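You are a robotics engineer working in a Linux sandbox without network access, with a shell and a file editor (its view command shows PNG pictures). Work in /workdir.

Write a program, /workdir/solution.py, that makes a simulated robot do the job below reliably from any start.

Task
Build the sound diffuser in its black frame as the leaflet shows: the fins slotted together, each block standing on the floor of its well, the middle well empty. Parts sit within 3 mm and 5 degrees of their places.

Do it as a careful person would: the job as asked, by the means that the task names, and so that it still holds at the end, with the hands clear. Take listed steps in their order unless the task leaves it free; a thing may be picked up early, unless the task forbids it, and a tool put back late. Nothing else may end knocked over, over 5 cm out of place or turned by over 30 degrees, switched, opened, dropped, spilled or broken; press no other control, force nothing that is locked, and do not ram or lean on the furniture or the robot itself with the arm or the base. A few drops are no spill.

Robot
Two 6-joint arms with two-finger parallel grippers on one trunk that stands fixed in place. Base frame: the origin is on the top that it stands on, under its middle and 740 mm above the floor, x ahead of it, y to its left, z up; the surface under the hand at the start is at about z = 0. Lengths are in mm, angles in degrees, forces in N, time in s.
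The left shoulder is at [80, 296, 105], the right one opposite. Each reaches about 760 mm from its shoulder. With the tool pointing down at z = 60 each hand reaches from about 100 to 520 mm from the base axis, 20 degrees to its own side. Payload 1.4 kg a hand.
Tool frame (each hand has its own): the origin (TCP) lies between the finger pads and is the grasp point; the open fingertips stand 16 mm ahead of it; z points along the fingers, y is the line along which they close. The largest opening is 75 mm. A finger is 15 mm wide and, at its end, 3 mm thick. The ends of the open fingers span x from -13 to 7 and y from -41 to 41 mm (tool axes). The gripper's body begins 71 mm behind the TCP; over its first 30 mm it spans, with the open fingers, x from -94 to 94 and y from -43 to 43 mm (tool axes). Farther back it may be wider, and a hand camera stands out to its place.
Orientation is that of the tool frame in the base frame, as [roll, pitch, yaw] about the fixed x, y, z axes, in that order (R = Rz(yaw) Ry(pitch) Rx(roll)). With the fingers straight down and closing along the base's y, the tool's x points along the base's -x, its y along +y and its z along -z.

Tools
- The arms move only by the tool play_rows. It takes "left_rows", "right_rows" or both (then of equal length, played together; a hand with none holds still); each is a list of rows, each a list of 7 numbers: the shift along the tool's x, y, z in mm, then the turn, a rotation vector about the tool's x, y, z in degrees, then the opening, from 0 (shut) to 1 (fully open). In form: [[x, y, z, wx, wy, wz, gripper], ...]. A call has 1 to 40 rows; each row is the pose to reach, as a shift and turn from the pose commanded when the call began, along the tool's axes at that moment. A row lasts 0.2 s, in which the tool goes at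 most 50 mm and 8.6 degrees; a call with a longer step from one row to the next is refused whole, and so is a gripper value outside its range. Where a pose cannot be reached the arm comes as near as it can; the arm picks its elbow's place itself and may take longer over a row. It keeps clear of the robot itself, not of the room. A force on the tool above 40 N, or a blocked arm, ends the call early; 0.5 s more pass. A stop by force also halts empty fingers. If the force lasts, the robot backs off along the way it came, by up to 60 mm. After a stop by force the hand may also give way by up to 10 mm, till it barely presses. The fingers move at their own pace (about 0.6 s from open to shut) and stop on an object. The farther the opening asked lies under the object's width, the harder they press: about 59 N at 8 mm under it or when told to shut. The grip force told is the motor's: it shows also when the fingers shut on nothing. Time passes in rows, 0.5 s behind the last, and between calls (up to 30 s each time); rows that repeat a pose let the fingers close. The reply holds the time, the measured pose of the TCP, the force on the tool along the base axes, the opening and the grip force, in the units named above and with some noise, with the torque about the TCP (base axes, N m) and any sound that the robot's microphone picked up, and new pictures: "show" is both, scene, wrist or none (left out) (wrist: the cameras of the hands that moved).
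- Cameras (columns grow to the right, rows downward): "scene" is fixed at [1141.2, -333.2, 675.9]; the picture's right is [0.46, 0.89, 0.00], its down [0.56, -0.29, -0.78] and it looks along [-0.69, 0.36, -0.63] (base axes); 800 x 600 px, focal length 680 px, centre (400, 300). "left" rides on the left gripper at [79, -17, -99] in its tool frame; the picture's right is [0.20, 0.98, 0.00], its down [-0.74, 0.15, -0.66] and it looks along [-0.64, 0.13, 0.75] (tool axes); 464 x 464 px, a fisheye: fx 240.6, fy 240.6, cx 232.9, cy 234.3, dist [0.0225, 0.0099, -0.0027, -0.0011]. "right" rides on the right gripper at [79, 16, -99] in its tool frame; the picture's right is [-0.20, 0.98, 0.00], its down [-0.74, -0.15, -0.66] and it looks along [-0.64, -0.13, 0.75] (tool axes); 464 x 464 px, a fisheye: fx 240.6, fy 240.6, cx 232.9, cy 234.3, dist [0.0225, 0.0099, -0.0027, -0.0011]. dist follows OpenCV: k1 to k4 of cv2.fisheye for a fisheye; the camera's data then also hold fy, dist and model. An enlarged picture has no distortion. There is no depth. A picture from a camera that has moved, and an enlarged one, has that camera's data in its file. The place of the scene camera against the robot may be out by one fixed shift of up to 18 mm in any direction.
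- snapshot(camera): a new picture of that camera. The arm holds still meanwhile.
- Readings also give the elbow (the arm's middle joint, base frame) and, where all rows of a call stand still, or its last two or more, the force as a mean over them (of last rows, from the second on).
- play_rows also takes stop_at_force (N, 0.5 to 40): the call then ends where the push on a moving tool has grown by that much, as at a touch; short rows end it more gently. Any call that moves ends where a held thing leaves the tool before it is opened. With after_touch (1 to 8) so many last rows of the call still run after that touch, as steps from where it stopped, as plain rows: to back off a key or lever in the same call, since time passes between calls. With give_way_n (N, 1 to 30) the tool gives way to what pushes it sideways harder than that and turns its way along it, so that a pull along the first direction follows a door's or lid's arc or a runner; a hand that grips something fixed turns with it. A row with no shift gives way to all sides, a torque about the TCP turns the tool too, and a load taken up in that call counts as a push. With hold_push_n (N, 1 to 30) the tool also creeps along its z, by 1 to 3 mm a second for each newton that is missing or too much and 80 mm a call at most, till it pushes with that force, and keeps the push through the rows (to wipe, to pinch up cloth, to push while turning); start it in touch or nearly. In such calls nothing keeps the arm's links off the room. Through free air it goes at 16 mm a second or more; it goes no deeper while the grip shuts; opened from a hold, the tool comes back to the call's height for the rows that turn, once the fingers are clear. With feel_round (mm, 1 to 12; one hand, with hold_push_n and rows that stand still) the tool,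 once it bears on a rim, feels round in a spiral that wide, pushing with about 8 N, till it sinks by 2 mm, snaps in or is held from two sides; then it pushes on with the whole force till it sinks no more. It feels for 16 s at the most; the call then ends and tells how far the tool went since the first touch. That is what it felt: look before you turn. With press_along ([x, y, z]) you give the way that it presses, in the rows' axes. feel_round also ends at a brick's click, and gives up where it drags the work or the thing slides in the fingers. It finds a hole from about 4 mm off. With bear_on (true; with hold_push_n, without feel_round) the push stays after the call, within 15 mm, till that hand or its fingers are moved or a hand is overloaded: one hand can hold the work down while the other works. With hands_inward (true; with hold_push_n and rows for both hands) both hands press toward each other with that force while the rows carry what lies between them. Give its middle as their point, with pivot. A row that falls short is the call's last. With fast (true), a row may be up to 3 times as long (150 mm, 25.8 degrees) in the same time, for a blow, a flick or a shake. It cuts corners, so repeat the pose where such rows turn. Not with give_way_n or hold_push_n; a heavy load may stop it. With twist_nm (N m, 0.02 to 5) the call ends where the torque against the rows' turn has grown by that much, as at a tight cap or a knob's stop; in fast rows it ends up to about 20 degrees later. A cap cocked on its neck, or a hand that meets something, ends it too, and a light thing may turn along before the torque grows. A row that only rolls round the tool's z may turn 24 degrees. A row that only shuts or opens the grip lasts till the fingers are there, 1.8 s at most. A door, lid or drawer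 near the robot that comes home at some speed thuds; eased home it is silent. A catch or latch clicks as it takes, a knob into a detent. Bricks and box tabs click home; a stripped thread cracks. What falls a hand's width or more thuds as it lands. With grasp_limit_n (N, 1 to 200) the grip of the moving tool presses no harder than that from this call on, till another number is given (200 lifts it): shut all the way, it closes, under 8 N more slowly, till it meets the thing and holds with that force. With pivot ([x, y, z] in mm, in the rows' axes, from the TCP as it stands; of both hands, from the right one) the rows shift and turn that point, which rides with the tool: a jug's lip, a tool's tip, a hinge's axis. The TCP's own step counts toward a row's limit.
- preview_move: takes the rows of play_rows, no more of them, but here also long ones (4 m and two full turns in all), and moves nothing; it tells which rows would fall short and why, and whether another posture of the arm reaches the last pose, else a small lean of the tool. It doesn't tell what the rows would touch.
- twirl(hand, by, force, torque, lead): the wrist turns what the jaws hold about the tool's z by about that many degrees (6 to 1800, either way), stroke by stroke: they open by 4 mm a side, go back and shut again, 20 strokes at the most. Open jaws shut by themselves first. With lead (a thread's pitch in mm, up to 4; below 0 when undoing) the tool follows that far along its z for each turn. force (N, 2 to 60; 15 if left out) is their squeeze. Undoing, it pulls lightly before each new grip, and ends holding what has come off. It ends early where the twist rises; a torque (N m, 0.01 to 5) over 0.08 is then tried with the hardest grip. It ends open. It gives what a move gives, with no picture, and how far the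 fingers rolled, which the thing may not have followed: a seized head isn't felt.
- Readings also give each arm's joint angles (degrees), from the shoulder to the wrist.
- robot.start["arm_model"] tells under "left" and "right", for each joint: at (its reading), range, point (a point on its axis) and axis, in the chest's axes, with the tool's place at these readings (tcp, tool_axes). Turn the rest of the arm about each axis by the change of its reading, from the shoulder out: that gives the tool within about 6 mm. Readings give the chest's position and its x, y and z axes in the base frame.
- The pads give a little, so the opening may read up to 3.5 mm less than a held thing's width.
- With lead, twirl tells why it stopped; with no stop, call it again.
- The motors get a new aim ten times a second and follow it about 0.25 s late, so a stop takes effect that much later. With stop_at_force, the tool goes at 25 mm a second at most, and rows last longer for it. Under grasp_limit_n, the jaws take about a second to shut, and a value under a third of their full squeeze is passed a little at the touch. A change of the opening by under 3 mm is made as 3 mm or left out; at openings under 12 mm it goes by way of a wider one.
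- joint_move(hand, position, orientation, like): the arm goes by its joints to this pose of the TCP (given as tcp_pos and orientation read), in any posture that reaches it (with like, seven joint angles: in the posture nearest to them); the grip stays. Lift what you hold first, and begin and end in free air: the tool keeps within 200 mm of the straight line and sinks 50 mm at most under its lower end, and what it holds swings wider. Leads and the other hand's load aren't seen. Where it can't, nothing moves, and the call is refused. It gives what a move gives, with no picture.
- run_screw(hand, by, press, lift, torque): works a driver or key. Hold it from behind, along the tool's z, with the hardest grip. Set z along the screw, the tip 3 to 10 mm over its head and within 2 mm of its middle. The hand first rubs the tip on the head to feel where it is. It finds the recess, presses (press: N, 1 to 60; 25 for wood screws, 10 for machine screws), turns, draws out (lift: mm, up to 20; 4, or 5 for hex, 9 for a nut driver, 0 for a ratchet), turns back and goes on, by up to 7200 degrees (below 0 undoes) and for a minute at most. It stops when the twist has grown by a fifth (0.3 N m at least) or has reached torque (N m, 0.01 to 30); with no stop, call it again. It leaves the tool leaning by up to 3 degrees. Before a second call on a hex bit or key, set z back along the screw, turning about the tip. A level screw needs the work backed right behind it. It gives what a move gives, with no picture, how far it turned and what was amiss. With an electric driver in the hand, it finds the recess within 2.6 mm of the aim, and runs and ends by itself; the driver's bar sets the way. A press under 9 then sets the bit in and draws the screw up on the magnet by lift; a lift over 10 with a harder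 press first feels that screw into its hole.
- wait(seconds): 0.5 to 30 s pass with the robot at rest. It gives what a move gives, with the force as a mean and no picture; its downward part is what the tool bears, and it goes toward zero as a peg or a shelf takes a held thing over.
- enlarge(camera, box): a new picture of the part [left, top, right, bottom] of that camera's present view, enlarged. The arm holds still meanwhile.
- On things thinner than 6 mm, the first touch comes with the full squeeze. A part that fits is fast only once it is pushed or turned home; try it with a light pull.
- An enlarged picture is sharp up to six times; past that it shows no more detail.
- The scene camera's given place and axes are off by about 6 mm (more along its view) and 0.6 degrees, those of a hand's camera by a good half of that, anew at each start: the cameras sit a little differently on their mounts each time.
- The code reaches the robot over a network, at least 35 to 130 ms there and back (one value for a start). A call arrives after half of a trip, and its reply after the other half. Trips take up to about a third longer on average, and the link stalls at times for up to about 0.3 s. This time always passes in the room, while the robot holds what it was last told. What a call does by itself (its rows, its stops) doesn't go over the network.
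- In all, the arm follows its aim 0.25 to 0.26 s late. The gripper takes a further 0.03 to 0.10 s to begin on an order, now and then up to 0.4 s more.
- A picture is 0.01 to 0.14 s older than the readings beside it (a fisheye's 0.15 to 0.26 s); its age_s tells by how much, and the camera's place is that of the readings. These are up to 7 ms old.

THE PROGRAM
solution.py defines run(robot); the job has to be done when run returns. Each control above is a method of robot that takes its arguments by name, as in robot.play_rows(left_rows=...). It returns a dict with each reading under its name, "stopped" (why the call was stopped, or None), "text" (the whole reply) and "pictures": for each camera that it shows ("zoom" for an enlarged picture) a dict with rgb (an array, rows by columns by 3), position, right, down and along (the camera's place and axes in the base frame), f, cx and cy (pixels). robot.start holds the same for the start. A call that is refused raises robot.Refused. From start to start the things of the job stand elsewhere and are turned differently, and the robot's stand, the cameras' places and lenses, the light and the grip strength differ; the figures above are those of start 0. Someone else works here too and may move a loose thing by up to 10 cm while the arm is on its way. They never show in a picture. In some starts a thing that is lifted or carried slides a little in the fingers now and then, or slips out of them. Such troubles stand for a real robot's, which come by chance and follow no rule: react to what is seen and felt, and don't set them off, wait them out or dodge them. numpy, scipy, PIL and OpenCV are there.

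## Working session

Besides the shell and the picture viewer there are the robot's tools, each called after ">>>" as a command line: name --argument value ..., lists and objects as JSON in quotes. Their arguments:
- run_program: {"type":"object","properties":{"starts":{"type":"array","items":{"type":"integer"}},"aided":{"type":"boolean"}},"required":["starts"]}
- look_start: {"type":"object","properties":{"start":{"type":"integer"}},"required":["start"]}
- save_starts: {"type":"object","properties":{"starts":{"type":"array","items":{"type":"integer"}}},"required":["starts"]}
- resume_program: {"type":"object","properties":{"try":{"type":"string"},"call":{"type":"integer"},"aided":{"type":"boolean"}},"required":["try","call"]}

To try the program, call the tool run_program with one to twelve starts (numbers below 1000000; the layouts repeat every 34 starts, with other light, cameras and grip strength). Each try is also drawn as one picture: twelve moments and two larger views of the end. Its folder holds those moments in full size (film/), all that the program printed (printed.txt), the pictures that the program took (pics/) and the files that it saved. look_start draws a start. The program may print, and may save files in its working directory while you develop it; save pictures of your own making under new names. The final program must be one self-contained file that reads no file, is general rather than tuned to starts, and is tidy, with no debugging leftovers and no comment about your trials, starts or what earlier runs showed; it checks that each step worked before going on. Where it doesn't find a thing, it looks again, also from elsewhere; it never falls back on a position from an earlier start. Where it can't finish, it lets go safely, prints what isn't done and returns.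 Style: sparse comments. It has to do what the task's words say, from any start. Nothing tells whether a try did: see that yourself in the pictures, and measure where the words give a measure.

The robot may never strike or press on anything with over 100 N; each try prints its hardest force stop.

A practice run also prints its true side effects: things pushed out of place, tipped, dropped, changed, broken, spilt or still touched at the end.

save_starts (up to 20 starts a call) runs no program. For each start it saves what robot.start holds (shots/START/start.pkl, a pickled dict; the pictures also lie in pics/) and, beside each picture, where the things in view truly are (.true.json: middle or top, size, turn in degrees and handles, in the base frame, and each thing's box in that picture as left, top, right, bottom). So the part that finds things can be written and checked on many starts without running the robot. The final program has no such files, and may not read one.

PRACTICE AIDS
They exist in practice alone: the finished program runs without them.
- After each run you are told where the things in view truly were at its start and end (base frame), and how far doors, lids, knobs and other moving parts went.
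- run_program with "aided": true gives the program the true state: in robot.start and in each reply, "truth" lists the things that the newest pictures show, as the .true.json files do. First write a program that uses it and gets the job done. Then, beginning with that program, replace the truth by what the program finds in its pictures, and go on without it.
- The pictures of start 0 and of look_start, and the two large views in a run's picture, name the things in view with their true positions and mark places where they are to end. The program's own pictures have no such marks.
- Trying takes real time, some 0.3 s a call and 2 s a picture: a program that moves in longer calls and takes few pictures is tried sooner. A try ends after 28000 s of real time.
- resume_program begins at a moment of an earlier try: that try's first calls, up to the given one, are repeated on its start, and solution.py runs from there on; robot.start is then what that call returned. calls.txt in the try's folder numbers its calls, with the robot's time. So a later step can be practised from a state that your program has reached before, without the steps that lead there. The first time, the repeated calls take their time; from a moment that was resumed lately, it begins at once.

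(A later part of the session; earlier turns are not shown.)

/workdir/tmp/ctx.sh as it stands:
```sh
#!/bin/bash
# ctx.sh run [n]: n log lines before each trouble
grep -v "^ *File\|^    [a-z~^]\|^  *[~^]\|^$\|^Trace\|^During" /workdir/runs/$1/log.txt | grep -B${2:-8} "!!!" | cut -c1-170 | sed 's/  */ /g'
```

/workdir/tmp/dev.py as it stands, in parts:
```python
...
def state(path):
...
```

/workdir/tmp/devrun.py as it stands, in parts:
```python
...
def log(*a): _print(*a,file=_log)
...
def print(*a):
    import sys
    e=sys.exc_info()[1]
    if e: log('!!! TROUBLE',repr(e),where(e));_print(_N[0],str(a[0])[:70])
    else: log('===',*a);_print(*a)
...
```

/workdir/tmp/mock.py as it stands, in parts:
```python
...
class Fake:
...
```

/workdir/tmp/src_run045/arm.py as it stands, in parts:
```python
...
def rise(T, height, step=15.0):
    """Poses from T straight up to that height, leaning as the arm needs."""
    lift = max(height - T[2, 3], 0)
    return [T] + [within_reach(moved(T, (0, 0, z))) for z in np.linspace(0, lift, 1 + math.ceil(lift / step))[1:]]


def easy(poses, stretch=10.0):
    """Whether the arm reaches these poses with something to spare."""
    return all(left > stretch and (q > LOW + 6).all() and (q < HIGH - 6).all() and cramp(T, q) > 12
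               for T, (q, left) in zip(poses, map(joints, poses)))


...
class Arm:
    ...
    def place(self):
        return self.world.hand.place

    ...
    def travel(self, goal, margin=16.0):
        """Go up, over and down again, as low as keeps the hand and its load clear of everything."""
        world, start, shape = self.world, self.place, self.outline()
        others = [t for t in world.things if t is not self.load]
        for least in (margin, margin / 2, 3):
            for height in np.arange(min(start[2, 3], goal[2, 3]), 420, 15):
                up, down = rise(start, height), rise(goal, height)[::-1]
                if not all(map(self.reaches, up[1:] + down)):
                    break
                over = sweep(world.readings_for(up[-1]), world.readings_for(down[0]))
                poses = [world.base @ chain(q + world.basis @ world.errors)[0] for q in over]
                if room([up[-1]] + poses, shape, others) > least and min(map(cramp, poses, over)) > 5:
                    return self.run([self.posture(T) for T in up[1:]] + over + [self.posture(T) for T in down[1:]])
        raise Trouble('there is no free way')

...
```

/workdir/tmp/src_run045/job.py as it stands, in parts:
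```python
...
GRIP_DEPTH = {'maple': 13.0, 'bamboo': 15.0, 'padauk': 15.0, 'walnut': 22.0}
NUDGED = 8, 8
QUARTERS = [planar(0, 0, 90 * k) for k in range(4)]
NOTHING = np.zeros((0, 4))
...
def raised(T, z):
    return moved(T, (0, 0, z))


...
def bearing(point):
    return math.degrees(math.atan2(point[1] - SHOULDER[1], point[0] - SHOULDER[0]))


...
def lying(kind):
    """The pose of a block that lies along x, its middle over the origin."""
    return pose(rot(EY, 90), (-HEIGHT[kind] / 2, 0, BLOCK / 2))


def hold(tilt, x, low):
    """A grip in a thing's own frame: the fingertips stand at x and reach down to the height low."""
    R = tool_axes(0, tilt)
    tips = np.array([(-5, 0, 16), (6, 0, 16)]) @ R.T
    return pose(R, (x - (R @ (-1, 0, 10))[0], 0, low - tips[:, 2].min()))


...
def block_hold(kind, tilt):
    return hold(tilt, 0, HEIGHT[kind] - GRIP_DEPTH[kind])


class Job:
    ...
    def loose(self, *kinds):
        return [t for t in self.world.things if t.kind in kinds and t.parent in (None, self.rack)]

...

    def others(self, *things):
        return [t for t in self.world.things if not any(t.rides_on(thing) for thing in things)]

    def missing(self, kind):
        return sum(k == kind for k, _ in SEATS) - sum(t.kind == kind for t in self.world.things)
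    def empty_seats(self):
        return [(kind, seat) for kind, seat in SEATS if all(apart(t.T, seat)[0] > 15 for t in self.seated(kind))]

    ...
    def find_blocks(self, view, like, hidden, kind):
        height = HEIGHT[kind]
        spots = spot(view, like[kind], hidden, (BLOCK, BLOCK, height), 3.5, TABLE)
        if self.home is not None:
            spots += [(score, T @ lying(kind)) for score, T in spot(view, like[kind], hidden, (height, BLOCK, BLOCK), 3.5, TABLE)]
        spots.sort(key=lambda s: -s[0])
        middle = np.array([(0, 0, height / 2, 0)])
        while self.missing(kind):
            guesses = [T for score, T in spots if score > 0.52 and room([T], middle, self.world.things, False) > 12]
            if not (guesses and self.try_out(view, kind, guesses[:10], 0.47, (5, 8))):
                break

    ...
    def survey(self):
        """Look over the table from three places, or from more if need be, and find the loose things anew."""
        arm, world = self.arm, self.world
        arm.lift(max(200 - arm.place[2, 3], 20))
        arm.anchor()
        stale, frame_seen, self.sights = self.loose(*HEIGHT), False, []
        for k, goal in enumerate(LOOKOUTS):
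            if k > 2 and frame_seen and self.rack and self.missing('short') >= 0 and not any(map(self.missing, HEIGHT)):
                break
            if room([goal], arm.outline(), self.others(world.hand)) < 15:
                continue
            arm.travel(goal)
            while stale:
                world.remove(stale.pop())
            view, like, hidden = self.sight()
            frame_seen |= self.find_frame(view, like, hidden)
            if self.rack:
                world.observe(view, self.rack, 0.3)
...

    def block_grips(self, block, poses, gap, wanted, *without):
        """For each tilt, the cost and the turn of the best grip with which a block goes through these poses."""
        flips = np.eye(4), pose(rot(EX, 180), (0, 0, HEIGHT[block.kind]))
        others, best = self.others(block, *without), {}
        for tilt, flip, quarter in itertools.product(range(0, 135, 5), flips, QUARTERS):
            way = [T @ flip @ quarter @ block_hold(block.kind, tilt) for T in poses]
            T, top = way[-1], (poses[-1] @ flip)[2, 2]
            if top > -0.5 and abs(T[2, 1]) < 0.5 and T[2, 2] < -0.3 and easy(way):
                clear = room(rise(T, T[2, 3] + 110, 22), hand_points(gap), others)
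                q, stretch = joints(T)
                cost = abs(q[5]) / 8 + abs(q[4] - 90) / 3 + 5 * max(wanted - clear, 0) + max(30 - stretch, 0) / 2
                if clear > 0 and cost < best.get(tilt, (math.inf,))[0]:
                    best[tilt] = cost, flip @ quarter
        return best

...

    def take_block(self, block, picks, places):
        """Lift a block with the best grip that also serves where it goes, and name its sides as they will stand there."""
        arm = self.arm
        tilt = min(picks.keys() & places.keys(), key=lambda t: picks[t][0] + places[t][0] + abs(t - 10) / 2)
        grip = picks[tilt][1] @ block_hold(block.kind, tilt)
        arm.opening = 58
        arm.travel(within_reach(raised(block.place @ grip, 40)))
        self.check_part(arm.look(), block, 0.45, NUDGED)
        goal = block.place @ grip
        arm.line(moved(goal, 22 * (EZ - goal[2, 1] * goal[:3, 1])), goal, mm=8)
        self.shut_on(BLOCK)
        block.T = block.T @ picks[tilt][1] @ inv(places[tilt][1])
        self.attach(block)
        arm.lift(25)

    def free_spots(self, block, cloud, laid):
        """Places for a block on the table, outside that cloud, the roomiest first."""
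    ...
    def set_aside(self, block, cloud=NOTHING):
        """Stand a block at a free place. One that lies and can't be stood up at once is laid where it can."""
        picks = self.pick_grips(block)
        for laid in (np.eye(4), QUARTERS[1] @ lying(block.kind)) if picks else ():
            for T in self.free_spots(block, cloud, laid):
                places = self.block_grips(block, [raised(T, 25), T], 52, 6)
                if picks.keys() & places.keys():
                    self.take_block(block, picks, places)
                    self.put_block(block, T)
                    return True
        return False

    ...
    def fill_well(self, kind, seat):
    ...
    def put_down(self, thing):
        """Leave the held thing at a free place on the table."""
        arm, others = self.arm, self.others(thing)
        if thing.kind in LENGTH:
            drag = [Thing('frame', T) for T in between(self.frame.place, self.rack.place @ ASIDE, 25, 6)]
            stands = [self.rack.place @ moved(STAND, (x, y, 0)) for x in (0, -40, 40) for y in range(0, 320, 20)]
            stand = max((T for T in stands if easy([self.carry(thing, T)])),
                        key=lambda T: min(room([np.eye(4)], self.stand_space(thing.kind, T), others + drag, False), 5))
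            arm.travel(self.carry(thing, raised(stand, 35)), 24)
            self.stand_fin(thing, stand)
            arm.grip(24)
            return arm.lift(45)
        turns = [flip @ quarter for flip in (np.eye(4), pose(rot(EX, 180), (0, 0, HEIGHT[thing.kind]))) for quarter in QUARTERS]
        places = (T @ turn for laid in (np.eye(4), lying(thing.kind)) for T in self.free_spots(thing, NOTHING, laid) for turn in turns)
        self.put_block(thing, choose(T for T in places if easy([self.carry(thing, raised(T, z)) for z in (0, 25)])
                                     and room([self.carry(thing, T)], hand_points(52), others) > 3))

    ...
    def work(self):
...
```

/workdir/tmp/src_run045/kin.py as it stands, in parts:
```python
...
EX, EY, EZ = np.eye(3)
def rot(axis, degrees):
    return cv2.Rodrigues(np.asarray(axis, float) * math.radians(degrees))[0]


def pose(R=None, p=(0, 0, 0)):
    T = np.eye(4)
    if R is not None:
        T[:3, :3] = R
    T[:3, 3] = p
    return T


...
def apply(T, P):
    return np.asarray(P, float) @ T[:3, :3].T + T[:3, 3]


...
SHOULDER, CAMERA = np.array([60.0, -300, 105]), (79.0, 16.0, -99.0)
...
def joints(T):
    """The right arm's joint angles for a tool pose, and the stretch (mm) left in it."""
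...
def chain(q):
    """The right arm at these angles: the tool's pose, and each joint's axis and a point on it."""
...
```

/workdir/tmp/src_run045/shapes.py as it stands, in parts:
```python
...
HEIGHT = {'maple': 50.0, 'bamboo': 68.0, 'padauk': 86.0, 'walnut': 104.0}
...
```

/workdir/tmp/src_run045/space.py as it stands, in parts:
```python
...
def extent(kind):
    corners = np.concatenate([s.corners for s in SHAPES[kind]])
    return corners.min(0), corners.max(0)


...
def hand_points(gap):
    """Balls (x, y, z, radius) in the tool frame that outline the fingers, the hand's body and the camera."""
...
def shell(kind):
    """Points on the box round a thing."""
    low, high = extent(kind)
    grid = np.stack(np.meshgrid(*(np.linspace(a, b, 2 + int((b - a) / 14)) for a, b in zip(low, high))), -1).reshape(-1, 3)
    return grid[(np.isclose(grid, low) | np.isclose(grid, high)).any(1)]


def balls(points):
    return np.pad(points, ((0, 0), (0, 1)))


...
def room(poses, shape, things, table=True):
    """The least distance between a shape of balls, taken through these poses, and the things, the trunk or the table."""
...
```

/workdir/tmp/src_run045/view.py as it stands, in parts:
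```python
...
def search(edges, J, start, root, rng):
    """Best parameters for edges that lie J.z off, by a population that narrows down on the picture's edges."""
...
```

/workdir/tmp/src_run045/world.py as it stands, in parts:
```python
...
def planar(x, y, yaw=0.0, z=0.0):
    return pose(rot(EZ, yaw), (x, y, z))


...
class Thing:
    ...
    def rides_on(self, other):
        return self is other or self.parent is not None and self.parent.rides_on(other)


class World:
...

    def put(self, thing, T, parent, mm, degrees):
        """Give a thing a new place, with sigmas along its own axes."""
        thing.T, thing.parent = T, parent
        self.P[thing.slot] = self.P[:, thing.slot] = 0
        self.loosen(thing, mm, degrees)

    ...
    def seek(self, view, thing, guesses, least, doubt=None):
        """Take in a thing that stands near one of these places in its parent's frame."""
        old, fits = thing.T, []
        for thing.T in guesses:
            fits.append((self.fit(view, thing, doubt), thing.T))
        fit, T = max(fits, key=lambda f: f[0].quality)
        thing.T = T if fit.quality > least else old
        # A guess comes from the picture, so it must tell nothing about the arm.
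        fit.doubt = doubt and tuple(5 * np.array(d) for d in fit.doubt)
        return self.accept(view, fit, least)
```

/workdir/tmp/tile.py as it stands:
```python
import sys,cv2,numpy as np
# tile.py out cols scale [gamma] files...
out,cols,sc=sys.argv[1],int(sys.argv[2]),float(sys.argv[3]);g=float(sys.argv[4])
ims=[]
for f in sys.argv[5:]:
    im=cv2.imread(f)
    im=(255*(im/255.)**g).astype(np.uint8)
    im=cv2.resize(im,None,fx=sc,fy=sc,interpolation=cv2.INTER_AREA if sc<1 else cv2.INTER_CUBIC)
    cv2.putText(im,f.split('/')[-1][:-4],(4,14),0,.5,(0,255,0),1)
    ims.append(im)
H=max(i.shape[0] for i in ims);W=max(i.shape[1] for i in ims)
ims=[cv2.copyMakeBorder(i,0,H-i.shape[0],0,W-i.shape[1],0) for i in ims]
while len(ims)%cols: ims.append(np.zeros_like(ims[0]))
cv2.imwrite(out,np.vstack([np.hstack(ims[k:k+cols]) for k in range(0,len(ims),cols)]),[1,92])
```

View /workdir/tmp/a.jpg

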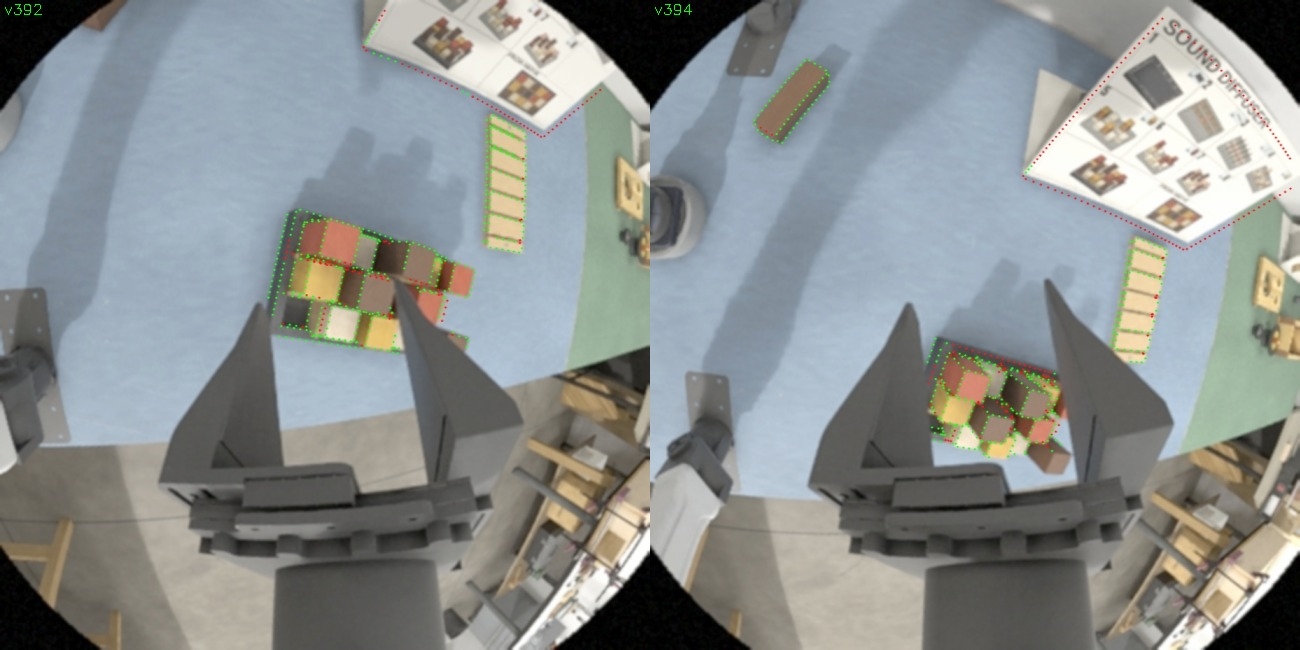

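```bash
cd /workdir && cat > tmp/t81.py <<'E'
exec(open('/workdir/tmp/dev.py').read())
import glob,re
for d in sorted(glob.glob('/workdir/runs/0[34]*_start*')):
    try: L=open(d+'/log.txt').read().split('\n')
    except: continue
    for i,l in enumerate(L):
        if l.startswith('!!! TROUBLE') and 'left the tool' in l:
            m=[re.search(r'saved (\d+) (trouble|survey)',x) for x in L[i:]];m=[x for x in m if x][:2]
            if len(m)<2 or m[0][2]!='trouble': continue
            try: a,b=(state(f'{os.path.basename(d)}/state{int(x[1]):03d}.pkl') for x in m)
            except Exception as e: print(d,e);continue
            t=a.arm.load
            if not t: continue
            olds=[o.place[:3,3] for o in a.loose(t.kind)]
            h=HEIGHT.get(t.kind,34)/2
            new=[o for o in b.loose(t.kind) if all(math.dist(o.place[:3,3],p)>12 for p in olds)]
            c=apply(t.place,(0,0,h))
            print(os.path.basename(d),m[0][1],t.kind,c.round(),'tool z',a.arm.place[:3,2].round(1),'->',[((apply(o.place,(0,0,h))-c)[:2].round(),'up' if abs(o.place[2,2])>.8 else 'lying') for o in new])
E
python tmp/t81.py 2>&1 | cut -c1-170
```

```text
031_start0 222 maple [ 261. -203.   53.] tool z [ 0.3  0.  -1. ] -> [(array([-1., -2.]), 'up')]
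031_start0 394 walnut [263. 147.  79.] tool z [ 0.   0.3 -0.9] -> [(array([ 4., -4.]), 'up')]
031_start3 351 padauk [370. -58. 107.] tool z [ 0.2  0.1 -1. ] -> [(array([-84., -11.]), 'lying')]
031_start4 339 walnut [ 552. -275.  152.] tool z [ 0.5 -0.1 -0.9] -> []
035_start2 88 long [655.  80.  70.] tool z [ 0.8 -0.  -0.6] -> []
037_start7 207 short [746.  16.  14.] tool z [ 0.8  0.3 -0.5] -> []
038_start131 281 bamboo [255. -47.  62.] tool z [ 0.   0.2 -1. ] -> [(array([-1.,  0.]), 'up')]
039_start138 308 padauk [321.  45.  69.] tool z [-0.   0.4 -0.9] -> [(array([-3., -1.]), 'up')]
039_start139 315 padauk [316.  52.  70.] tool z [ 0.   0.3 -1. ] -> [(array([ 3., -2.]), 'up')]
039_start143 298 bamboo [284. -43.  91.] tool z [-0.   0.2 -1. ] -> [(array([  5., -54.]), 'lying')]
039_start146 273 bamboo [198. -86. 313.] tool z [ 0.3  0.6 -0.7] -> [(array([271., -18.]), 'lying')]
039_start146 1135 padauk [270. -87.  67.] tool z [ 0.1  0.1 -1. ] -> [(array([-74., -21.]), 'lying')]
039_start146 1224 padauk [ 362. -340.   60.] tool z [ 0.2 -0.  -1. ] -> [(array([-2., -3.]), 'up')]
039_start146 1390 padauk [ 357. -340.   66.] tool z [ 0.2 -0.  -1. ] -> [(array([-3., -1.]), 'up')]
039_start146 1456 padauk [ 357. -341.   68.] tool z [ 0.2 -0.  -1. ] -> [(array([-7., -2.]), 'up')]
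039_start146 1912 padauk [ 358. -341.   67.] tool z [ 0.2 -0.  -1. ] -> [(array([-162.,  233.]), 'lying'), (array([-6., -1.]), 'up')]
039_start146 2709 padauk [ 285. -101.   69.] tool z [ 0.1  0.1 -1. ] -> [(array([-37., -39.]), 'lying'), (array([-73.,  63.]), 'up')]
039_start146 2986 padauk [ 283. -102.   72.] tool z [ 0.1  0.1 -1. ] -> [(array([ 1., -1.]), 'up')]
039_start149 71 long [728.  68.  18.] tool z [ 0.8  0.  -0.5] -> []
041_start150 204 short [ 481. -345.   40.] tool z [ 0.9 -0.1 -0.5] -> []
045_start153 249 bamboo [174. -39. 160.] tool z [ 0.3  0.3 -0.9] -> [(array([-101.,  -68.]), 'lying')]
045_start179 25 walnut [376. 123.  78.] tool z [ 0.3  0.4 -0.9] -> [(array([  1., -12.]), 'up')]
046_start162 15 maple [ 395. -223.   78.] tool z [ 0.1  0.1 -1. ] -> [(array([-21., -27.]), 'lying')]
046_start168 81 long [728.  77.  29.] tool z [ 0.8  0.1 -0.5] -> []
046_start168 392 walnut [335.  87.  81.] tool z [ 0.1  0.5 -0.9] -> [(array([-4., -3.]), 'up')]
046_start171 329 walnut [120. 107.  79.] tool z [-0.2  0.4 -0.9] -> [(array([-3., -9.]), 'up')]
046_start171 360 walnut [202. 110.  78.] tool z [ 0.1  0.4 -0.9] -> [(array([-1., -4.]), 'up')]
046_start172 345 walnut [400. 108.  79.] tool z [ 0.1  0.5 -0.9] -> [(array([-82., 106.]), 'up'), (array([-261.,   56.]), 'lying')]
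```

```bash
cd /workdir && python - <<'E'
exec(open('/workdir/tmp/dev.py').read())
for s in (9,340,345,356):
    try: job=state(f'046_start172/state{s:03d}.pkl')
    except Exception as e: print(s,e);continue
    print(s,[apply(b.place,(0,0,52)).round() for b in job.loose('walnut')])
E
ls runs/046_start172/pics | grep scene | head -3; grep -n "set_aside\|put_block" runs/046_start172/log.txt | head -8 | cut -c1-150; python tmp/tile.py tmp/a.jpg 3 0.55 0.8 runs/046_start172/v342.jpg runs/046_start172/v352.jpg runs/046_start172/v354.jpg runs/046_start172/pics/$(ls runs/046_start172/pics | grep 'scene.*png' | sed -n 1p)  runs/046_start172/pics/$(ls runs/046_start172/pics | grep 'scene.*png' | sed -n 2p) runs/046_start172/film/08*.png
```

```text
9 [array([401., 108.,  52.]), array([304., 139.,  52.]), array([406., 105.,  52.]), array([406., 105.,  52.])]
340 [array([400., 108.,  52.]), array([405., 106.,  52.]), array([406., 105.,  52.])]
345 [array([405., 106.,  52.]), array([406., 106.,  52.])]
356 [array([400., 110.,  52.]), array([317., 214.,  52.]), array([138., 164.,  18.])]
000_scene.json
000_scene.png
394_scene.json
70:=== set_aside ('maple', array([ 389.15, -210.64,    0.  ]))
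80:=== put_block ('maple', array([ 387.9 , -210.95,   23.88])) [150.    63.93   0.  ]
1141:=== set_aside ('walnut', array([116.62, 116.94,  18.  ]))
1142:=== set_aside ('walnut', array([116.62, 116.94,  18.  ]))
1143:=== set_aside ('walnut', array([116.62, 116.94,  18.  ]))
1144:=== set_aside ('walnut', array([116.62, 116.94,  18.  ]))
1176:=== set_aside ('walnut', array([116.92, 116.65,  18.  ]))
1177:=== set_aside ('walnut', array([116.92, 116.65,  18.  ]))
```

View /workdir/tmp/a.jpg

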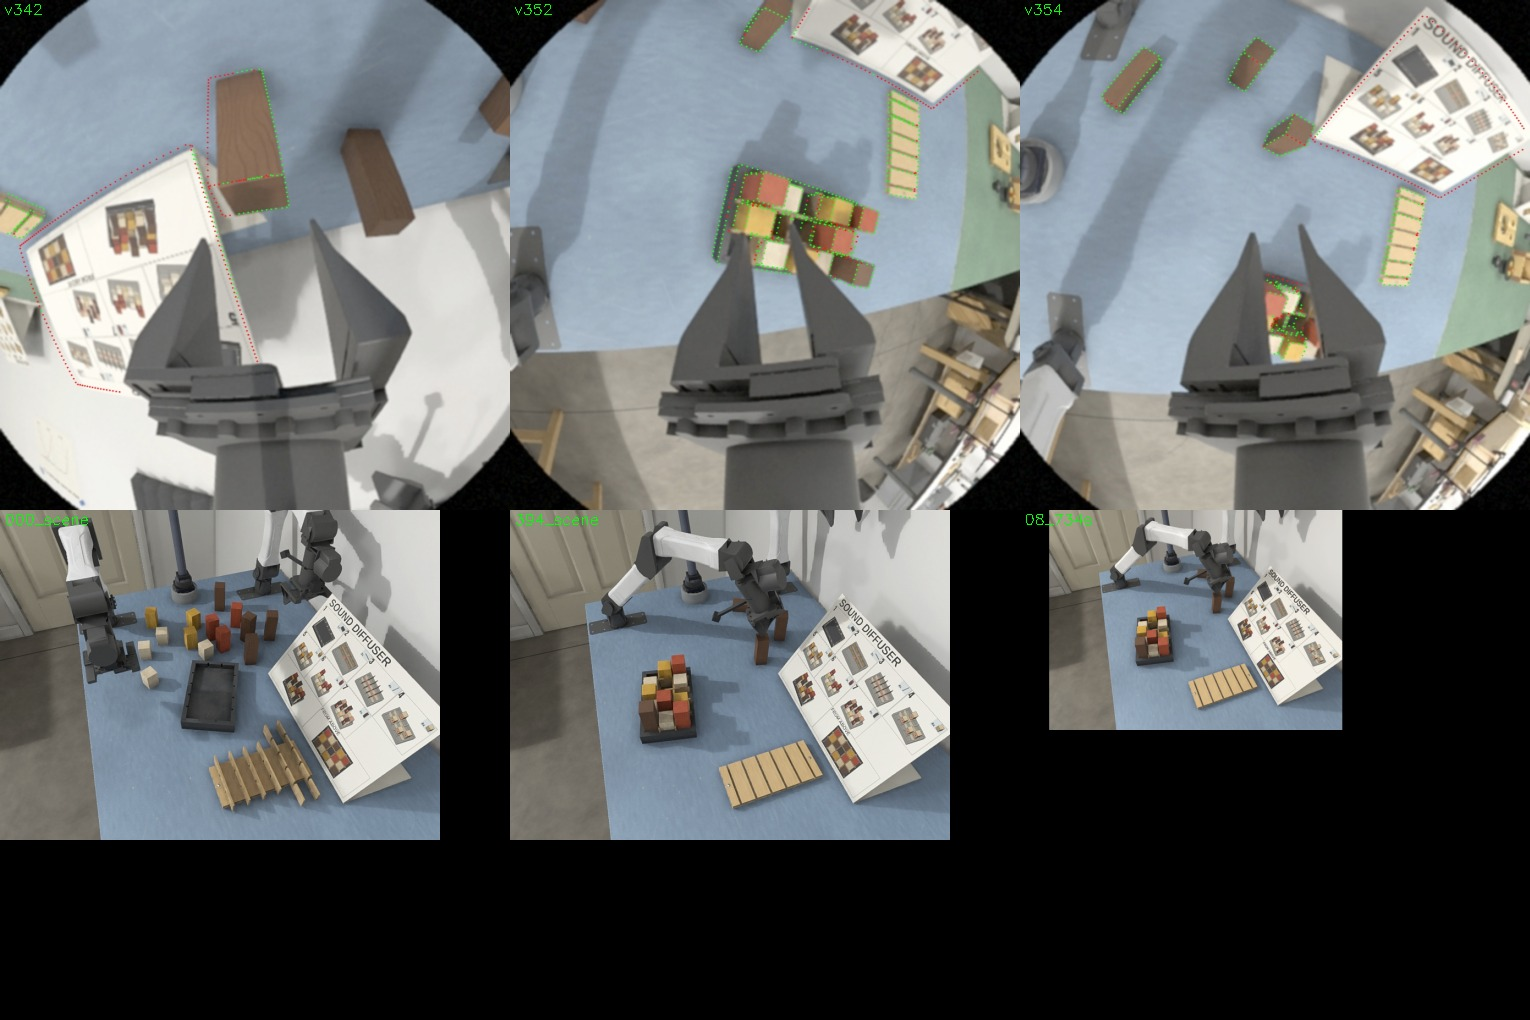

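```bash
cd /workdir && sed -n 1,68p runs/046_start172/log.txt | grep -v "maple\|bamboo\|padauk" | cut -c1-170; python tmp/tile.py tmp/a.jpg 3 0.55 0.8 runs/046_start172/v00[1-9].jpg; cat tmp/survtest.py
```

```text
     fit hand q0.46 n96 [ 7.69 -0.69 -4.41] [-0.14 -0.05  0.05]
#1 t3 play_rows 0  F [0.4 0.6 0.8] gap 74.9 0.1 
#2 t5 play_rows 7  F [ 0.9 -0.2  0.2] gap 74.9 0.0 
     line to [ 392.46 -294.55  200.  ] miss [-0.97 -0.03  0.67] [-0.   -0.23 -0.06]
#3 t6 joint_move 0 [('hand', 'right'), ('position', [395.4, -294.1, 208.8]), ('orientation', [179.1, 16.900000000000006, 179.8])] F [-1.6 -0.2  0.6] gap 74.9 0.0 
#4 t10 play_rows 15  F [ 3.  -0.1  4. ] gap 74.9 0.1 
#5 look at [ 330.76 -189.7   271.93]
     fit hand q0.46 n96 [-0.01  0.01 -0.01] [-0.01  0.03 -0.01]
     seek frame True 56 53 13 11 from [475. -67.   0.] to [502.33 -59.51   0.  ] [  0.     0.   -24.43]
     seek rack True 42 from [753. -21.   0.] to [756.31 -22.14   0.  ] [ 0.    0.   -0.04]
     seek walnut True 61 67 62 60 68 from [403.5 108.    0. ] to [400.44 104.56   0.  ] [ 0.    0.   75.15]
     seek walnut True 68 58 from [305.5 136.    0. ] to [304.5  136.03   0.  ] [ 0.   0.  29.4]
     seek walnut True 57 from [386.   69.5   0. ] to [405.81 100.64   0.  ] [ 0.    0.   71.56]
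     seek walnut True 50 from [386.   69.5   0. ] to [405.55  99.33   0.  ] [ 0.    0.   74.22]
#6 t15 play_rows 7  F [-2.6 -2.7 -4.8] gap 74.9 0.2 
#7 look at [305.69 -37.47 324.3 ]
     fit hand q0.34 n96 [ 0.02 -0.   -0.09] [-0.04  0.02  0.02]
     fit frame q0.65 n119 [ 2.05 -0.86  5.23] [ 0.22 -0.41 -0.09]
     fit frame? q0.65 n119 [ 2.05 -0.86  5.22] [ 0.23 -0.39 -0.09]
     fit rack q0.54 n76 [ 3.28  0.63 -0.75] [-0.13 -0.34 -0.1 ]
     fit walnut q0.67 n23 [ 1.15  0.33 -0.51] [ 0.06  0.08 -0.11]
     fit walnut q0.53 n43 [ 0.15  1.33 -0.98] [-0.08  0.22  0.3 ]
     fit walnut q0.00 n0 [-1.28  4.8  -3.41] [-0.15 -0.11  6.36]
     fit walnut q0.00 n0 [0. 0. 0.] [0. 0. 0.]
#8 t18 play_rows 9  F [1.5 0.5 1.5] gap 74.9 0.1 
#9 look at [520.09 -88.24 252.53]
     fit hand q0.35 n96 [ 0.03  0.03 -0.07] [ 0.01 -0.05 -0.02]
     fit frame q0.53 n264 [ 0.28  1.48 -0.03] [0.11 0.18 0.04]
     fit frame? q0.53 n262 [ 0.24  1.5  -0.03] [0.08 0.2  0.04]
     fit rack q0.45 n275 [ 0.78 -1.55  0.5 ] [-0.19  0.17 -0.3 ]
     fit walnut q0.00 n8 [ 0.61  0.74 -0.02] [-0.09  0.02  0.16]
     fit walnut q0.00 n0 [0. 0. 0.] [0. 0. 0.]
     fit walnut q0.00 n0 [-4.07  2.16 -1.23] [ 0.2  -0.04  6.41]
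     fit walnut q0.28 n19 [-1.1   1.46 -0.15] [0.17 0.02 0.03]
     fit rack q0.49 n310 [ 0.35 -0.73 -0.14] [0.05 0.1  0.03]
=== survey missing [] not upright [] frame [501.77 -53.52]
=== saved 9 survey
=== fill_grooves long [ 0.  20.5 18. ]
"""replay the first survey of recorded runs through solution.py"""
import sys,os,pickle,cv2,time
os.makedirs('/tmp/smoke',exist_ok=True);os.chdir('/tmp/smoke')
g={};exec(compile(open('/workdir/solution.py').read(),'solution.py','exec'),g);g['DRAW']=False
for run in sys.argv[1:]:
    R=[]
    with open(f'/workdir/runs/{run}/replies.pkl','rb') as f:
        while len(R)<14:
            try: n,name,k,r=pickle.load(f)
            except EOFError: break
            for p in r['pictures'].values(): p['rgb']=cv2.imdecode(p['rgb'],1)
            R.append(r)
    class Robot:
        Refused=type('Refused',(Exception,),{});start=R[0];i=0
        def __getattr__(s,name):
            def call(**k): s.i+=1;return R[s.i]
            return call
    t=time.time();job=g['Job'](g['Counter'](Robot()));g['park_left'](job.arm.robot)
    try: job.survey()
    except g['Trouble'] as e: print(run,'TROUBLE',e);continue
    print(run,'missing',[k for k in [*g['LENGTH'],*g['HEIGHT']] for _ in range(job.missing(k))],'frame',job.frame.place[:2,3],'leaflet',len(job.loose('leaflet')),f'{time.time()-t:.0f}s')
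```

View /workdir/tmp/a.jpg

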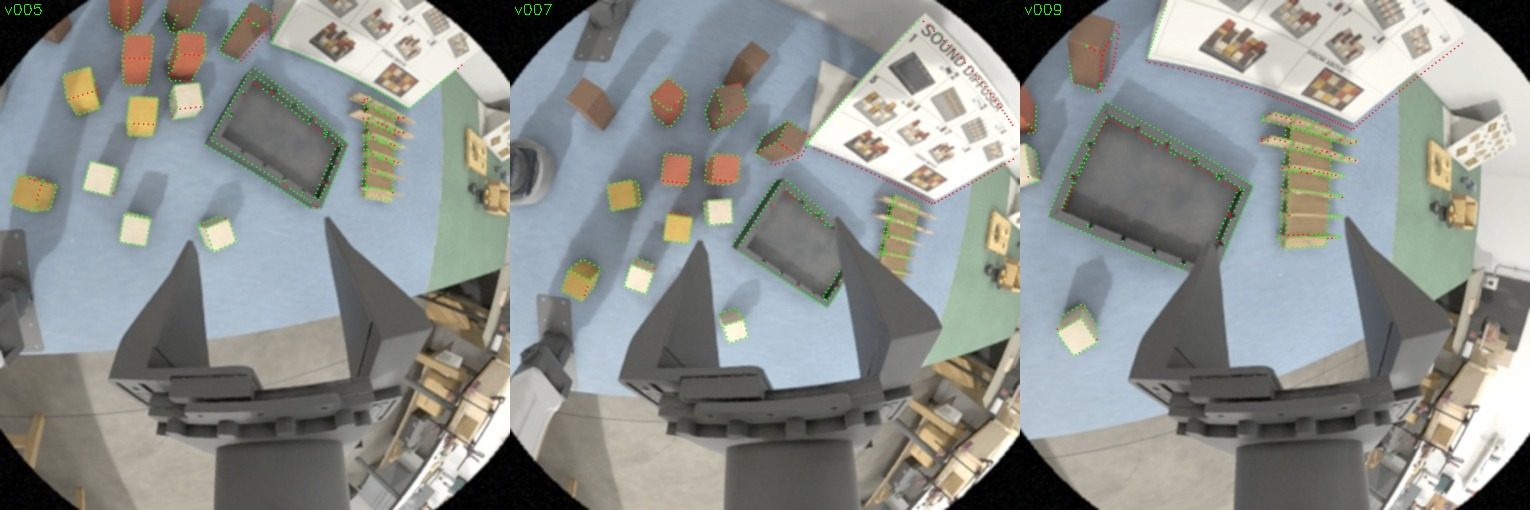

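```bash
cd /workdir && python - <<'E'
s=open('src/space.py').read()
s=s.replace('''def balls(points):''','''def core(kind):
    """A ball well inside a thing."""
    low, high = extent(kind)
    return np.array([(*(low + high) / 2, (high - low).min() / 3)])


def balls(points):''')
open('src/space.py','w').write(s)
s=open('src/world.py').read()
s=s.replace('''        """Take in a thing that stands near one of these places in its parent's frame."""
        old, fits = thing.T, []
        for thing.T in guesses:
            fits.append((self.fit(view, thing, doubt), thing.T))
''','''        """Take in a thing that stands near one of these places in its parent's frame, but not inside another thing."""
        old, fits = thing.T, []
        for thing.T in guesses:
            fit = self.fit(view, thing, doubt)
            fit.quality *= room([fit.D @ thing.place], core(thing.kind), self.others(thing), False) > 0
            fits.append((fit, thing.T))
''')
s=s.replace('''    def put(self, thing, T, parent, mm, degrees):''','''    def others(self, *things):
        return [t for t in self.things if not any(t.rides_on(thing) for thing in things)]

    def put(self, thing, T, parent, mm, degrees):''')
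open('src/world.py','w').write(s)
s=open('src/job.py').read()
s=s.replace('''    def others(self, *things):
        return [t for t in self.world.things if not any(t.rides_on(thing) for thing in things)]

''','')
s=s.replace('self.others(','self.world.others(')
s=s.replace('''        middle = np.array([(0, 0, height / 2, 0)])
''','')
s=s.replace("room([T], middle, self.world.things, False) > 12]","room([T], core(kind), self.world.things, False) > 0]")
s=s.replace("itertools.product(range(0, 135, 5), flips, QUARTERS)","itertools.product([*range(0, 135, 5), *range(-120, -45, 10)], flips, QUARTERS)")
open('src/job.py','w').write(s)
s=open('src/arm.py').read()
s=s.replace("others = [t for t in world.things if t is not self.load]","others = world.others(world.hand)")
open('src/arm.py','w').write(s)
E
grep -n "others(" src/job.py | cut -c1-160; ./build.sh tmp/devrun.py && python tmp/survtest.py 046_start172 046_start171 045_start179 && python tmp/mock.py 046_start172/state396.pkl
```

```text
157:            if room([goal], arm.outline(), self.world.others(world.hand)) < 15:
290:        others, best = self.world.others(block, *without), {}
322:        others, body = self.world.others(block), balls(shell(block.kind))
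606:        arm, others = self.arm, self.world.others(thing)
046_start172 missing [] frame [502.02 -52.89] leaflet 1 3s
046_start171 missing [] frame [525.35 -16.88] leaflet 1 3s
045_start179 missing [] frame [542.17 -71.27] leaflet 0 4s
046_start172/state396.pkl ok 17 59 cpu 2 [0. 3.]
```

```bash
cd /workdir && grep "saved" runs/046_start173/log.txt | tr '\n' ' ' | sed 's/=== saved//g'; cat > tmp/t82.py <<'E'
"""t82.py STATE N SEED: lay a block at random and plan the rest"""
__name__='x';exec(open('/workdir/tmp/mock.py').read())
path,n,seed=sys.argv[1],int(sys.argv[2]),int(sys.argv[3]);rng=np.random.default_rng(seed);bad=0
for i in range(n):
    job=state(path);job.arm.robot=r=Fake(job);job.arm.lead*=0;job.arm.aim=job.world.q.copy();r.T=chain(job.arm.aim)[0]
    kind=job.empty_seats()[0][0];b=job.loose(kind)[0] if kind in HEIGHT else rng.choice(job.loose(*HEIGHT))
    while True:
        T=planar(rng.uniform(40,690),rng.uniform(-385,240),rng.uniform(0,360))@lying(b.kind)
        if room([T],balls(shell(b.kind)),job.world.others(b),False)>1 and math.dist(T[:2,3],SHOULDER[:2])>110: break
    b.T=T;c=apply(T,(0,0,HEIGHT[b.kind]/2))
    class Done(Exception): pass
    def release(part,*a):
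        Job.release(job,part,*a)
        if part is b: raise Done
    job.release=release
    try: job.work()
    except Done: pass
    except Exception as e: bad+=1;print(b.kind,c[:2].round(),'r',round(math.dist(c[:2],SHOULDER[:2])),'rel yaw',round((math.degrees(math.atan2(T[1,2],T[0,2]))-bearing(c)+90)%180-90),str(e)[:45],' '.join(f'{f.name}' for f in traceback.extract_tb(e.__traceback__)[-3:]),flush=True)
print('bad',bad,'of',n)
E
S=$(grep "saved" runs/046_start173/log.txt | sed -n 18p | awk '{print $3}'); echo $S; (timeout 550 python tmp/t82.py 046_start173/state$S.pkl 60 0 > tmp/o1.txt &  timeout 550 python tmp/t82.py 046_start173/state$(grep "saved" runs/046_start173/log.txt | sed -n 10p | awk '{print $3}').pkl 50 1 > tmp/o2.txt; wait); cat tmp/o1.txt tmp/o2.txt
```

```text
 9 survey  52 in  76 in  100 in  125 in  151 in  176 in  191 in  206 in  221 in  236 in  251 in  266 in  281 in  296 in  311 in  326 in  342 in  357 in  372 in  387 in 342
walnut [ 597. -364.] r 541 rel yaw 89 a walnut block is out of reach work fill_well dig_out
walnut [509. -57.] r 511 rel yaw 83 a walnut block is out of reach work fill_well dig_out
walnut [326. 212.] r 577 rel yaw -63 a walnut block is out of reach work fill_well dig_out
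walnut [657. -97.] r 630 rel yaw 74 a walnut block is out of reach work fill_well dig_out
walnut [ 646. -313.] r 586 rel yaw 84 a walnut block is out of reach work fill_well dig_out
walnut [643. 220.] r 781 rel yaw -36 a walnut block is out of reach work fill_well dig_out
walnut [601. 228.] r 756 rel yaw -60 a walnut block is out of reach work fill_well dig_out
walnut [566. -35.] r 572 rel yaw 76 a walnut block is out of reach work fill_well dig_out
walnut [ 653. -306.] r 593 rel yaw -48 a walnut block is out of reach work fill_well dig_out
walnut [613. -66.] r 600 rel yaw -79 a walnut block is out of reach work fill_well dig_out
walnut [ 687. -188.] r 637 rel yaw 56 a walnut block is out of reach work fill_well dig_out
walnut [608. -90.] r 587 rel yaw -52 a walnut block is out of reach work fill_well dig_out
walnut [500. 108.] r 601 rel yaw 65 a walnut block is out of reach work fill_well dig_out
walnut [497. 128.] r 612 rel yaw -51 a walnut block is out of reach work fill_well dig_out
walnut [673. -70.] r 655 rel yaw 71 a walnut block is out of reach work fill_well dig_out
walnut [634. -87.] r 612 rel yaw -69 a walnut block is out of reach work fill_well dig_out
walnut [647.  43.] r 680 rel yaw 86 a walnut block is out of reach work fill_well dig_out
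walnut [502. -29.] r 519 rel yaw 86 a walnut block is out of reach work fill_well dig_out
bad 18 of 60
maple [665.  68.] r 708 rel yaw -16 a maple block is out of reach work fill_well dig_out
maple [545.  -2.] r 569 rel yaw -61 a maple block is out of reach work fill_well dig_out
maple [508. 137.] r 626 rel yaw 57 a maple block is out of reach work fill_well dig_out
maple [511.  24.] r 555 rel yaw -60 a maple block is out of reach work fill_well dig_out
maple [604.  10.] r 626 rel yaw 82 a maple block is out of reach work fill_well dig_out
maple [ 687. -233.] r 631 rel yaw 86 a maple block is out of reach work fill_well dig_out
maple [369. 106.] r 510 rel yaw 53 no grip brings a maple block into its well <module> work fill_well
maple [ 667. -134.] r 630 rel yaw -89 a maple block is out of reach work fill_well dig_out
maple [446.  49.] r 520 rel yaw -34 a maple block is out of reach work fill_well dig_out
maple [171. 233.] r 544 rel yaw 15 a maple block is out of reach work fill_well dig_out
maple [ 689. -221.] r 634 rel yaw -61 a maple block is out of reach work fill_well dig_out
maple [434. 119.] r 561 rel yaw -1 a maple block is out of reach work fill_well dig_out
maple [292. 110.] r 471 rel yaw -23 no grip brings a maple block into its well <module> work fill_well
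maple [600.  73.] r 656 rel yaw 2 a maple block is out of reach work fill_well dig_out
bad 14 of 50
```

```bash
cd /workdir && python - <<'E'
s=open('src/job.py').read()
old=s[s.index("    def block_grips("):s.index("    def take_block(")]
new='''    def block_grips(self, block, poses, gap, wanted, without=(), rolls=(0,)):
        """For each tilt, the cost and the turn of the best grip with which a block goes through these poses."""
        others, best = self.world.others(block, *without), {}
        for tilt, side, roll in itertools.product(TILTS, sides(block.kind), rolls):
            turn = side @ planar(0, 0, roll) @ planar(-math.copysign(roll / 4, tilt), 0)
            way = [T @ turn @ block_hold(block.kind, tilt) for T in poses]
            T, top = way[-1], (poses[-1] @ side)[2, 2]
            if top > -0.5 and abs(T[2, 1]) < 0.5 and T[2, 2] < -0.3 and easy(way):
                clear = room(rise(T, T[2, 3] + 110, 22), hand_points(gap), others)
                q, stretch = joints(T)
                cost = abs(q[5]) / 8 + abs(q[4] - 90) / 3 + 5 * max(wanted - clear, 0) + max(30 - stretch, 0) / 2 + 2 * abs(roll)
                if clear > 0 and cost < best.get(tilt, (math.inf,))[0]:
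                    best[tilt] = cost, turn
        return best

    def pick_grips(self, block, *without):
        """A lying block may also be taken askew, for the fingers roll it square as they shut."""
        rolls = (0,) if block.place[2, 2] > 0.9 else (0, -14, 14, -28, 28)
        return self.block_grips(block, [raised(block.place, 30), block.place], 56, 8, without, rolls)

'''
s=s.replace(old,new)
s=s.replace('''def hold(tilt, x, low):''','''def sides(kind):
    """The turns that bring a block into its own place again."""
    return [flip @ quarter for flip in (np.eye(4), pose(rot(EX, 180), (0, 0, HEIGHT[kind]))) for quarter in QUARTERS]


def hold(tilt, x, low):''')
s=s.replace('''        turns = [flip @ quarter for flip in (np.eye(4), pose(rot(EX, 180), (0, 0, HEIGHT[thing.kind]))) for quarter in QUARTERS]
        places = (T @ turn for laid in (np.eye(4), lying(thing.kind)) for T in self.free_spots(thing, NOTHING, laid) for turn in turns)
''','''        places = (T @ side for laid in (np.eye(4), lying(thing.kind))
                  for T in self.free_spots(thing, NOTHING, laid) for side in sides(thing.kind))
''')
s=s.replace("NUDGED = 8, 8\n","TILTS = [*range(0, 135, 5), *range(-120, -45, 10)]\nNUDGED = 8, 8\n")
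open('src/job.py','w').write(s)
E
./build.sh tmp/devrun.py; (timeout 570 python tmp/t82.py 046_start173/state342.pkl 60 0 > tmp/o1.txt &  timeout 570 python tmp/t82.py 046_start173/state221.pkl 50 1 > tmp/o2.txt; wait); cat tmp/o1.txt tmp/o2.txt
```

```text
walnut [643. 220.] r 781 rel yaw -36 a walnut block is out of reach work fill_well dig_out
walnut [601. 228.] r 756 rel yaw -60 a walnut block is out of reach work fill_well dig_out
walnut [673. -70.] r 655 rel yaw 71 a walnut block is out of reach work fill_well dig_out
walnut [647.  43.] r 680 rel yaw 86 a walnut block is out of reach work fill_well dig_out
bad 4 of 60
maple [665.  68.] r 708 rel yaw -16 a maple block is out of reach work fill_well dig_out
maple [604.  10.] r 626 rel yaw 82 a maple block is out of reach work fill_well dig_out
maple [ 687. -233.] r 631 rel yaw 86 a maple block is out of reach work fill_well dig_out
maple [ 667. -134.] r 630 rel yaw -89 a maple block is out of reach work fill_well dig_out
maple [292. 110.] r 471 rel yaw -23 no grip brings a maple block into its well <module> work fill_well
maple [600.  73.] r 656 rel yaw 2 a maple block is out of reach work fill_well dig_out
bad 6 of 50
```

```bash
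cd /workdir && cat > tmp/t83.py <<'E'
__name__='x';exec(open('/workdir/tmp/mock.py').read())
job=state('046_start173/state221.pkl');job.arm.robot=r=Fake(job);job.arm.lead*=0;job.arm.aim=job.world.q.copy();r.T=chain(job.arm.aim)[0]
b=job.loose('maple')[0];c=(292,110)
b.T=planar(*c,bearing(c)-23)@lying('maple')
print([(t.kind,t.place[:2,3].round()) for t in job.loose(*HEIGHT)])
sa=Job.set_aside;pb=Job.put_block;tb=Job.take_block
def set_aside(s,block,*a):
    p=s.pick_grips(block);print('set_aside',block.kind,block.place[:3,3].round(),block.place[2,2].round(1),{t:round(v[0]) for t,v in p.items()});return sa(s,block,*a)
def put_block(s,block,T): print('  put',T[:3,3].round(),T[2,2].round(1));return pb(s,block,T)
Job.set_aside=set_aside;Job.put_block=put_block
try: job.fill_well(*job.empty_seats()[0])
except Trouble as e: print(e)
E
python tmp/t83.py | cut -c1-330
```

```text
[('maple', array([272.,  95.])), ('bamboo', array([260., -25.])), ('bamboo', array([201., -41.])), ('bamboo', array([  98., -125.])), ('padauk', array([318.,  51.])), ('padauk', array([251.,  57.])), ('padauk', array([165.,  54.])), ('walnut', array([393.,  62.])), ('walnut', array([187., 183.])), ('walnut', array([80., 77.])), 
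set_aside maple [272.  95.  18.] 0.0 {}
set_aside walnut [320. 150.   0.] 1.0 {30: 8, 35: 9, 40: 10, 45: 11, 50: 12, 55: 12, 60: 13, 65: 13, 70: 14}
  put [ 360. -340.    0.] 1.0
set_aside maple [272.  95.  18.] 0.0 {}
set_aside padauk [251.  57.   0.] 1.0 {0: 13, 5: 3, 10: 3, 15: 4, 20: 5, 25: 5, 30: 6, 35: 7, 40: 7, 45: 8, 50: 13, 55: 67, 60: 67}
  put [ 300. -115.    0.] 1.0
set_aside maple [272.  95.  18.] 0.0 {}
set_aside padauk [318.  51.   0.] 1.0 {10: 5, 15: 6, 20: 7, 25: 8, 30: 9, 35: 10, 40: 11, 45: 26, 65: 51}
  put [ 285. -220.    0.] 1.0
set_aside maple [272.  95.  18.] 0.0 {100: 46, 105: 5, 110: 35, 115: 55, 120: 57, -90: 46, -80: 4, -60: 95}
  put [ 228. -162.   18.] 0.0
set_aside maple [ 228. -162.   18.] 0.0 {85: 34, 90: 14, 95: 11, 100: 14, 105: 16, 110: 18, 115: 20, 120: 22, 125: 25, 130: 68, -100: 48, -90: 10, -80: 15, -70: 19, -60: 23}
  put [ 228. -162.   18.] 0.0
set_aside maple [ 228. -162.   18.] 0.0 {85: 34, 90: 15, 95: 11, 100: 14, 105: 16, 110: 18, 115: 20, 120: 22, 125: 25, 130: 68, -100: 48, -90: 10, -80: 15, -70: 19, -60: 23}
  put [ 228. -162.   18.] 0.0
set_aside maple [ 228. -162.   18.] 0.0 {85: 34, 90: 15, 95: 11, 100: 14, 105: 16, 110: 18, 115: 20, 120: 22, 125: 25, 130: 27, -100: 48, -90: 10, -80: 15, -70: 19, -60: 23}
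  put [ 228. -162.   18.] 0.0
no grip brings a maple block into its well
```

```bash
cd /workdir && python - <<'E'
s=open('src/job.py').read()
s=s.replace("""                places = self.block_grips(block, [raised(T, 25), T], 52, 6)
                if picks.keys() & places.keys():""","""                places = self.block_grips(block, [raised(T, 25), T], 52, 6)
                if picks.keys() & places.keys() and any(0 <= tilt < 70 for tilt in places):""")
open('src/job.py','w').write(s)
E
./build.sh tmp/devrun.py; python tmp/t83.py | cut -c1-200 | tail -5; ./tmp/ctx.sh 046_start163 34 | sed -n '/grip_middle/,$p' | tail -45 | grep -v "fit frame" 
```

```text
  put [ 285. -220.    0.] 1.0
set_aside maple [272.  95.  18.] 0.0 {100: 46, 105: 5, 110: 35, 115: 55, 120: 57, -90: 46, -80: 4, -60: 95}
  put [ 269. -335.   18.] 0.0
set_aside maple [ 269. -335.   18.] 0.0 {45: 54, 50: 16, 55: 15, 60: 14, 65: 14, 70: 13, 75: 12, 80: 11, 85: 10, 90: 9, 95: 11, 100: 19, 105: 16, 110: 18, 115: 20, 120: 22, 125: 25, 130: 75, -120: 16,
  put [300. 110.   0.] 1.0
```

```bash
cd /workdir && ./tmp/ctx.sh 046_start164 50 | tail -51 | grep -v "fit frame\|play_rows"
```

```text
 line to [ 542.52 -219.21 124.96] miss [-1.28 0.93 -0.52] [-0.1 0.04 0.21]
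#219 look at [ 541.3 -218.29 124.91]
 fit maple q0.68 n75 [ 0.01 -0.04 -0.04] [-0.22 0.14 -0.11]
 fit maple? q0.69 n75 [ 0.03 -0.05 -0.08] [-0.2 0.23 -0.1 ]
 REL [ 2.18 0.17 54.88] [-0.06 0.14 0.09]
 line to [ 541.63 -225.31 112.79] miss [-2.09 1.89 -6.24] [-0.52 1.24 0.51]
#221 look at [ 539.84 -223.85 107.66]
 fit maple q0.73 n75 [-0.01 -0.07 -0.01] [ 0.01 0.04 -0.07]
 fit maple? q0.73 n75 [-0.02 -0.08 -0.01] [ 0.01 0.08 -0.07]
 REL [ 1.07 0.34 37.46] [6.4 1.02 0.39]
 line to [ 540.53 -217.42 58.96] miss [ 2.24 -2.82 22.74] [ 0.03 -1.97 -0.59]
#223 look at [ 543.28 -220.24 81.67]
 fit maple q0.60 n51 [-0.2 -0.11 0.03] [0.05 0.15 0.04]
 fit maple? q0.60 n52 [ 0.44 -0.2 -0.15] [-0.35 -2.11 0.02]
 REL [ 6.75 -0.39 16.26] [ 0.4 -2.1 0.93]
 line to [ 542.72 -219.45 124.95] miss [-0.57 0.2 -0.31] [0.02 0.13 0.02]
#225 look at [ 542.15 -219.15 124.83]
 fit maple q0.69 n75 [ 0.1 -0.03 -0.06] [-0.17 0.04 -0.1 ]
 fit maple? q0.69 n75 [ 0.16 -0.05 -0.1 ] [-0.18 0.07 -0.09]
 REL [ 3.02 -0.12 54.46] [ 0.01 0.17 -0.03]
 line to [ 541.79 -225.59 112.79] miss [-1.65 2.22 -2.87] [-0.39 0.11 0.15]
#227 look at [ 540.14 -223.48 109.73]
 fit maple q0.68 n75 [ 0.08 -0.01 -0.02] [ 0.04 0.01 -0.07]
 fit maple? q0.68 n76 [ 1.03 -0.21 -0.25] [-0.47 -2.44 -0.41]
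 REL [ 1.91 1.27 40.01] [6.63 0.09 0.14]
 line to [ 537.26 -219.79 58.97] miss [ 2.85 -1.61 25.08] [-0.12 -2.13 -0.09]
#229 look at [ 540.42 -221.4 84.02]
 fit maple q0.35 n47 [-0.37 0.06 0.33] [-0.09 0.21 0.07]
 fit maple? q0.55 n50 [-5.93 1.23 -0.27] [-0.24 -1.19 -0.03]
 REL [-2.06 -1.29 18.18] [ 0.23 -3.47 -1.62]
 line to [ 549.81 -221.48 124.98] miss [-0.88 2.47 -0.66] [-0.15 0.24 0.38]
!!! TROUBLE Trouble('a maple block does not go in') finish:1655 work:1629 g:1765 fill_well:1397 seat_block:1366
```

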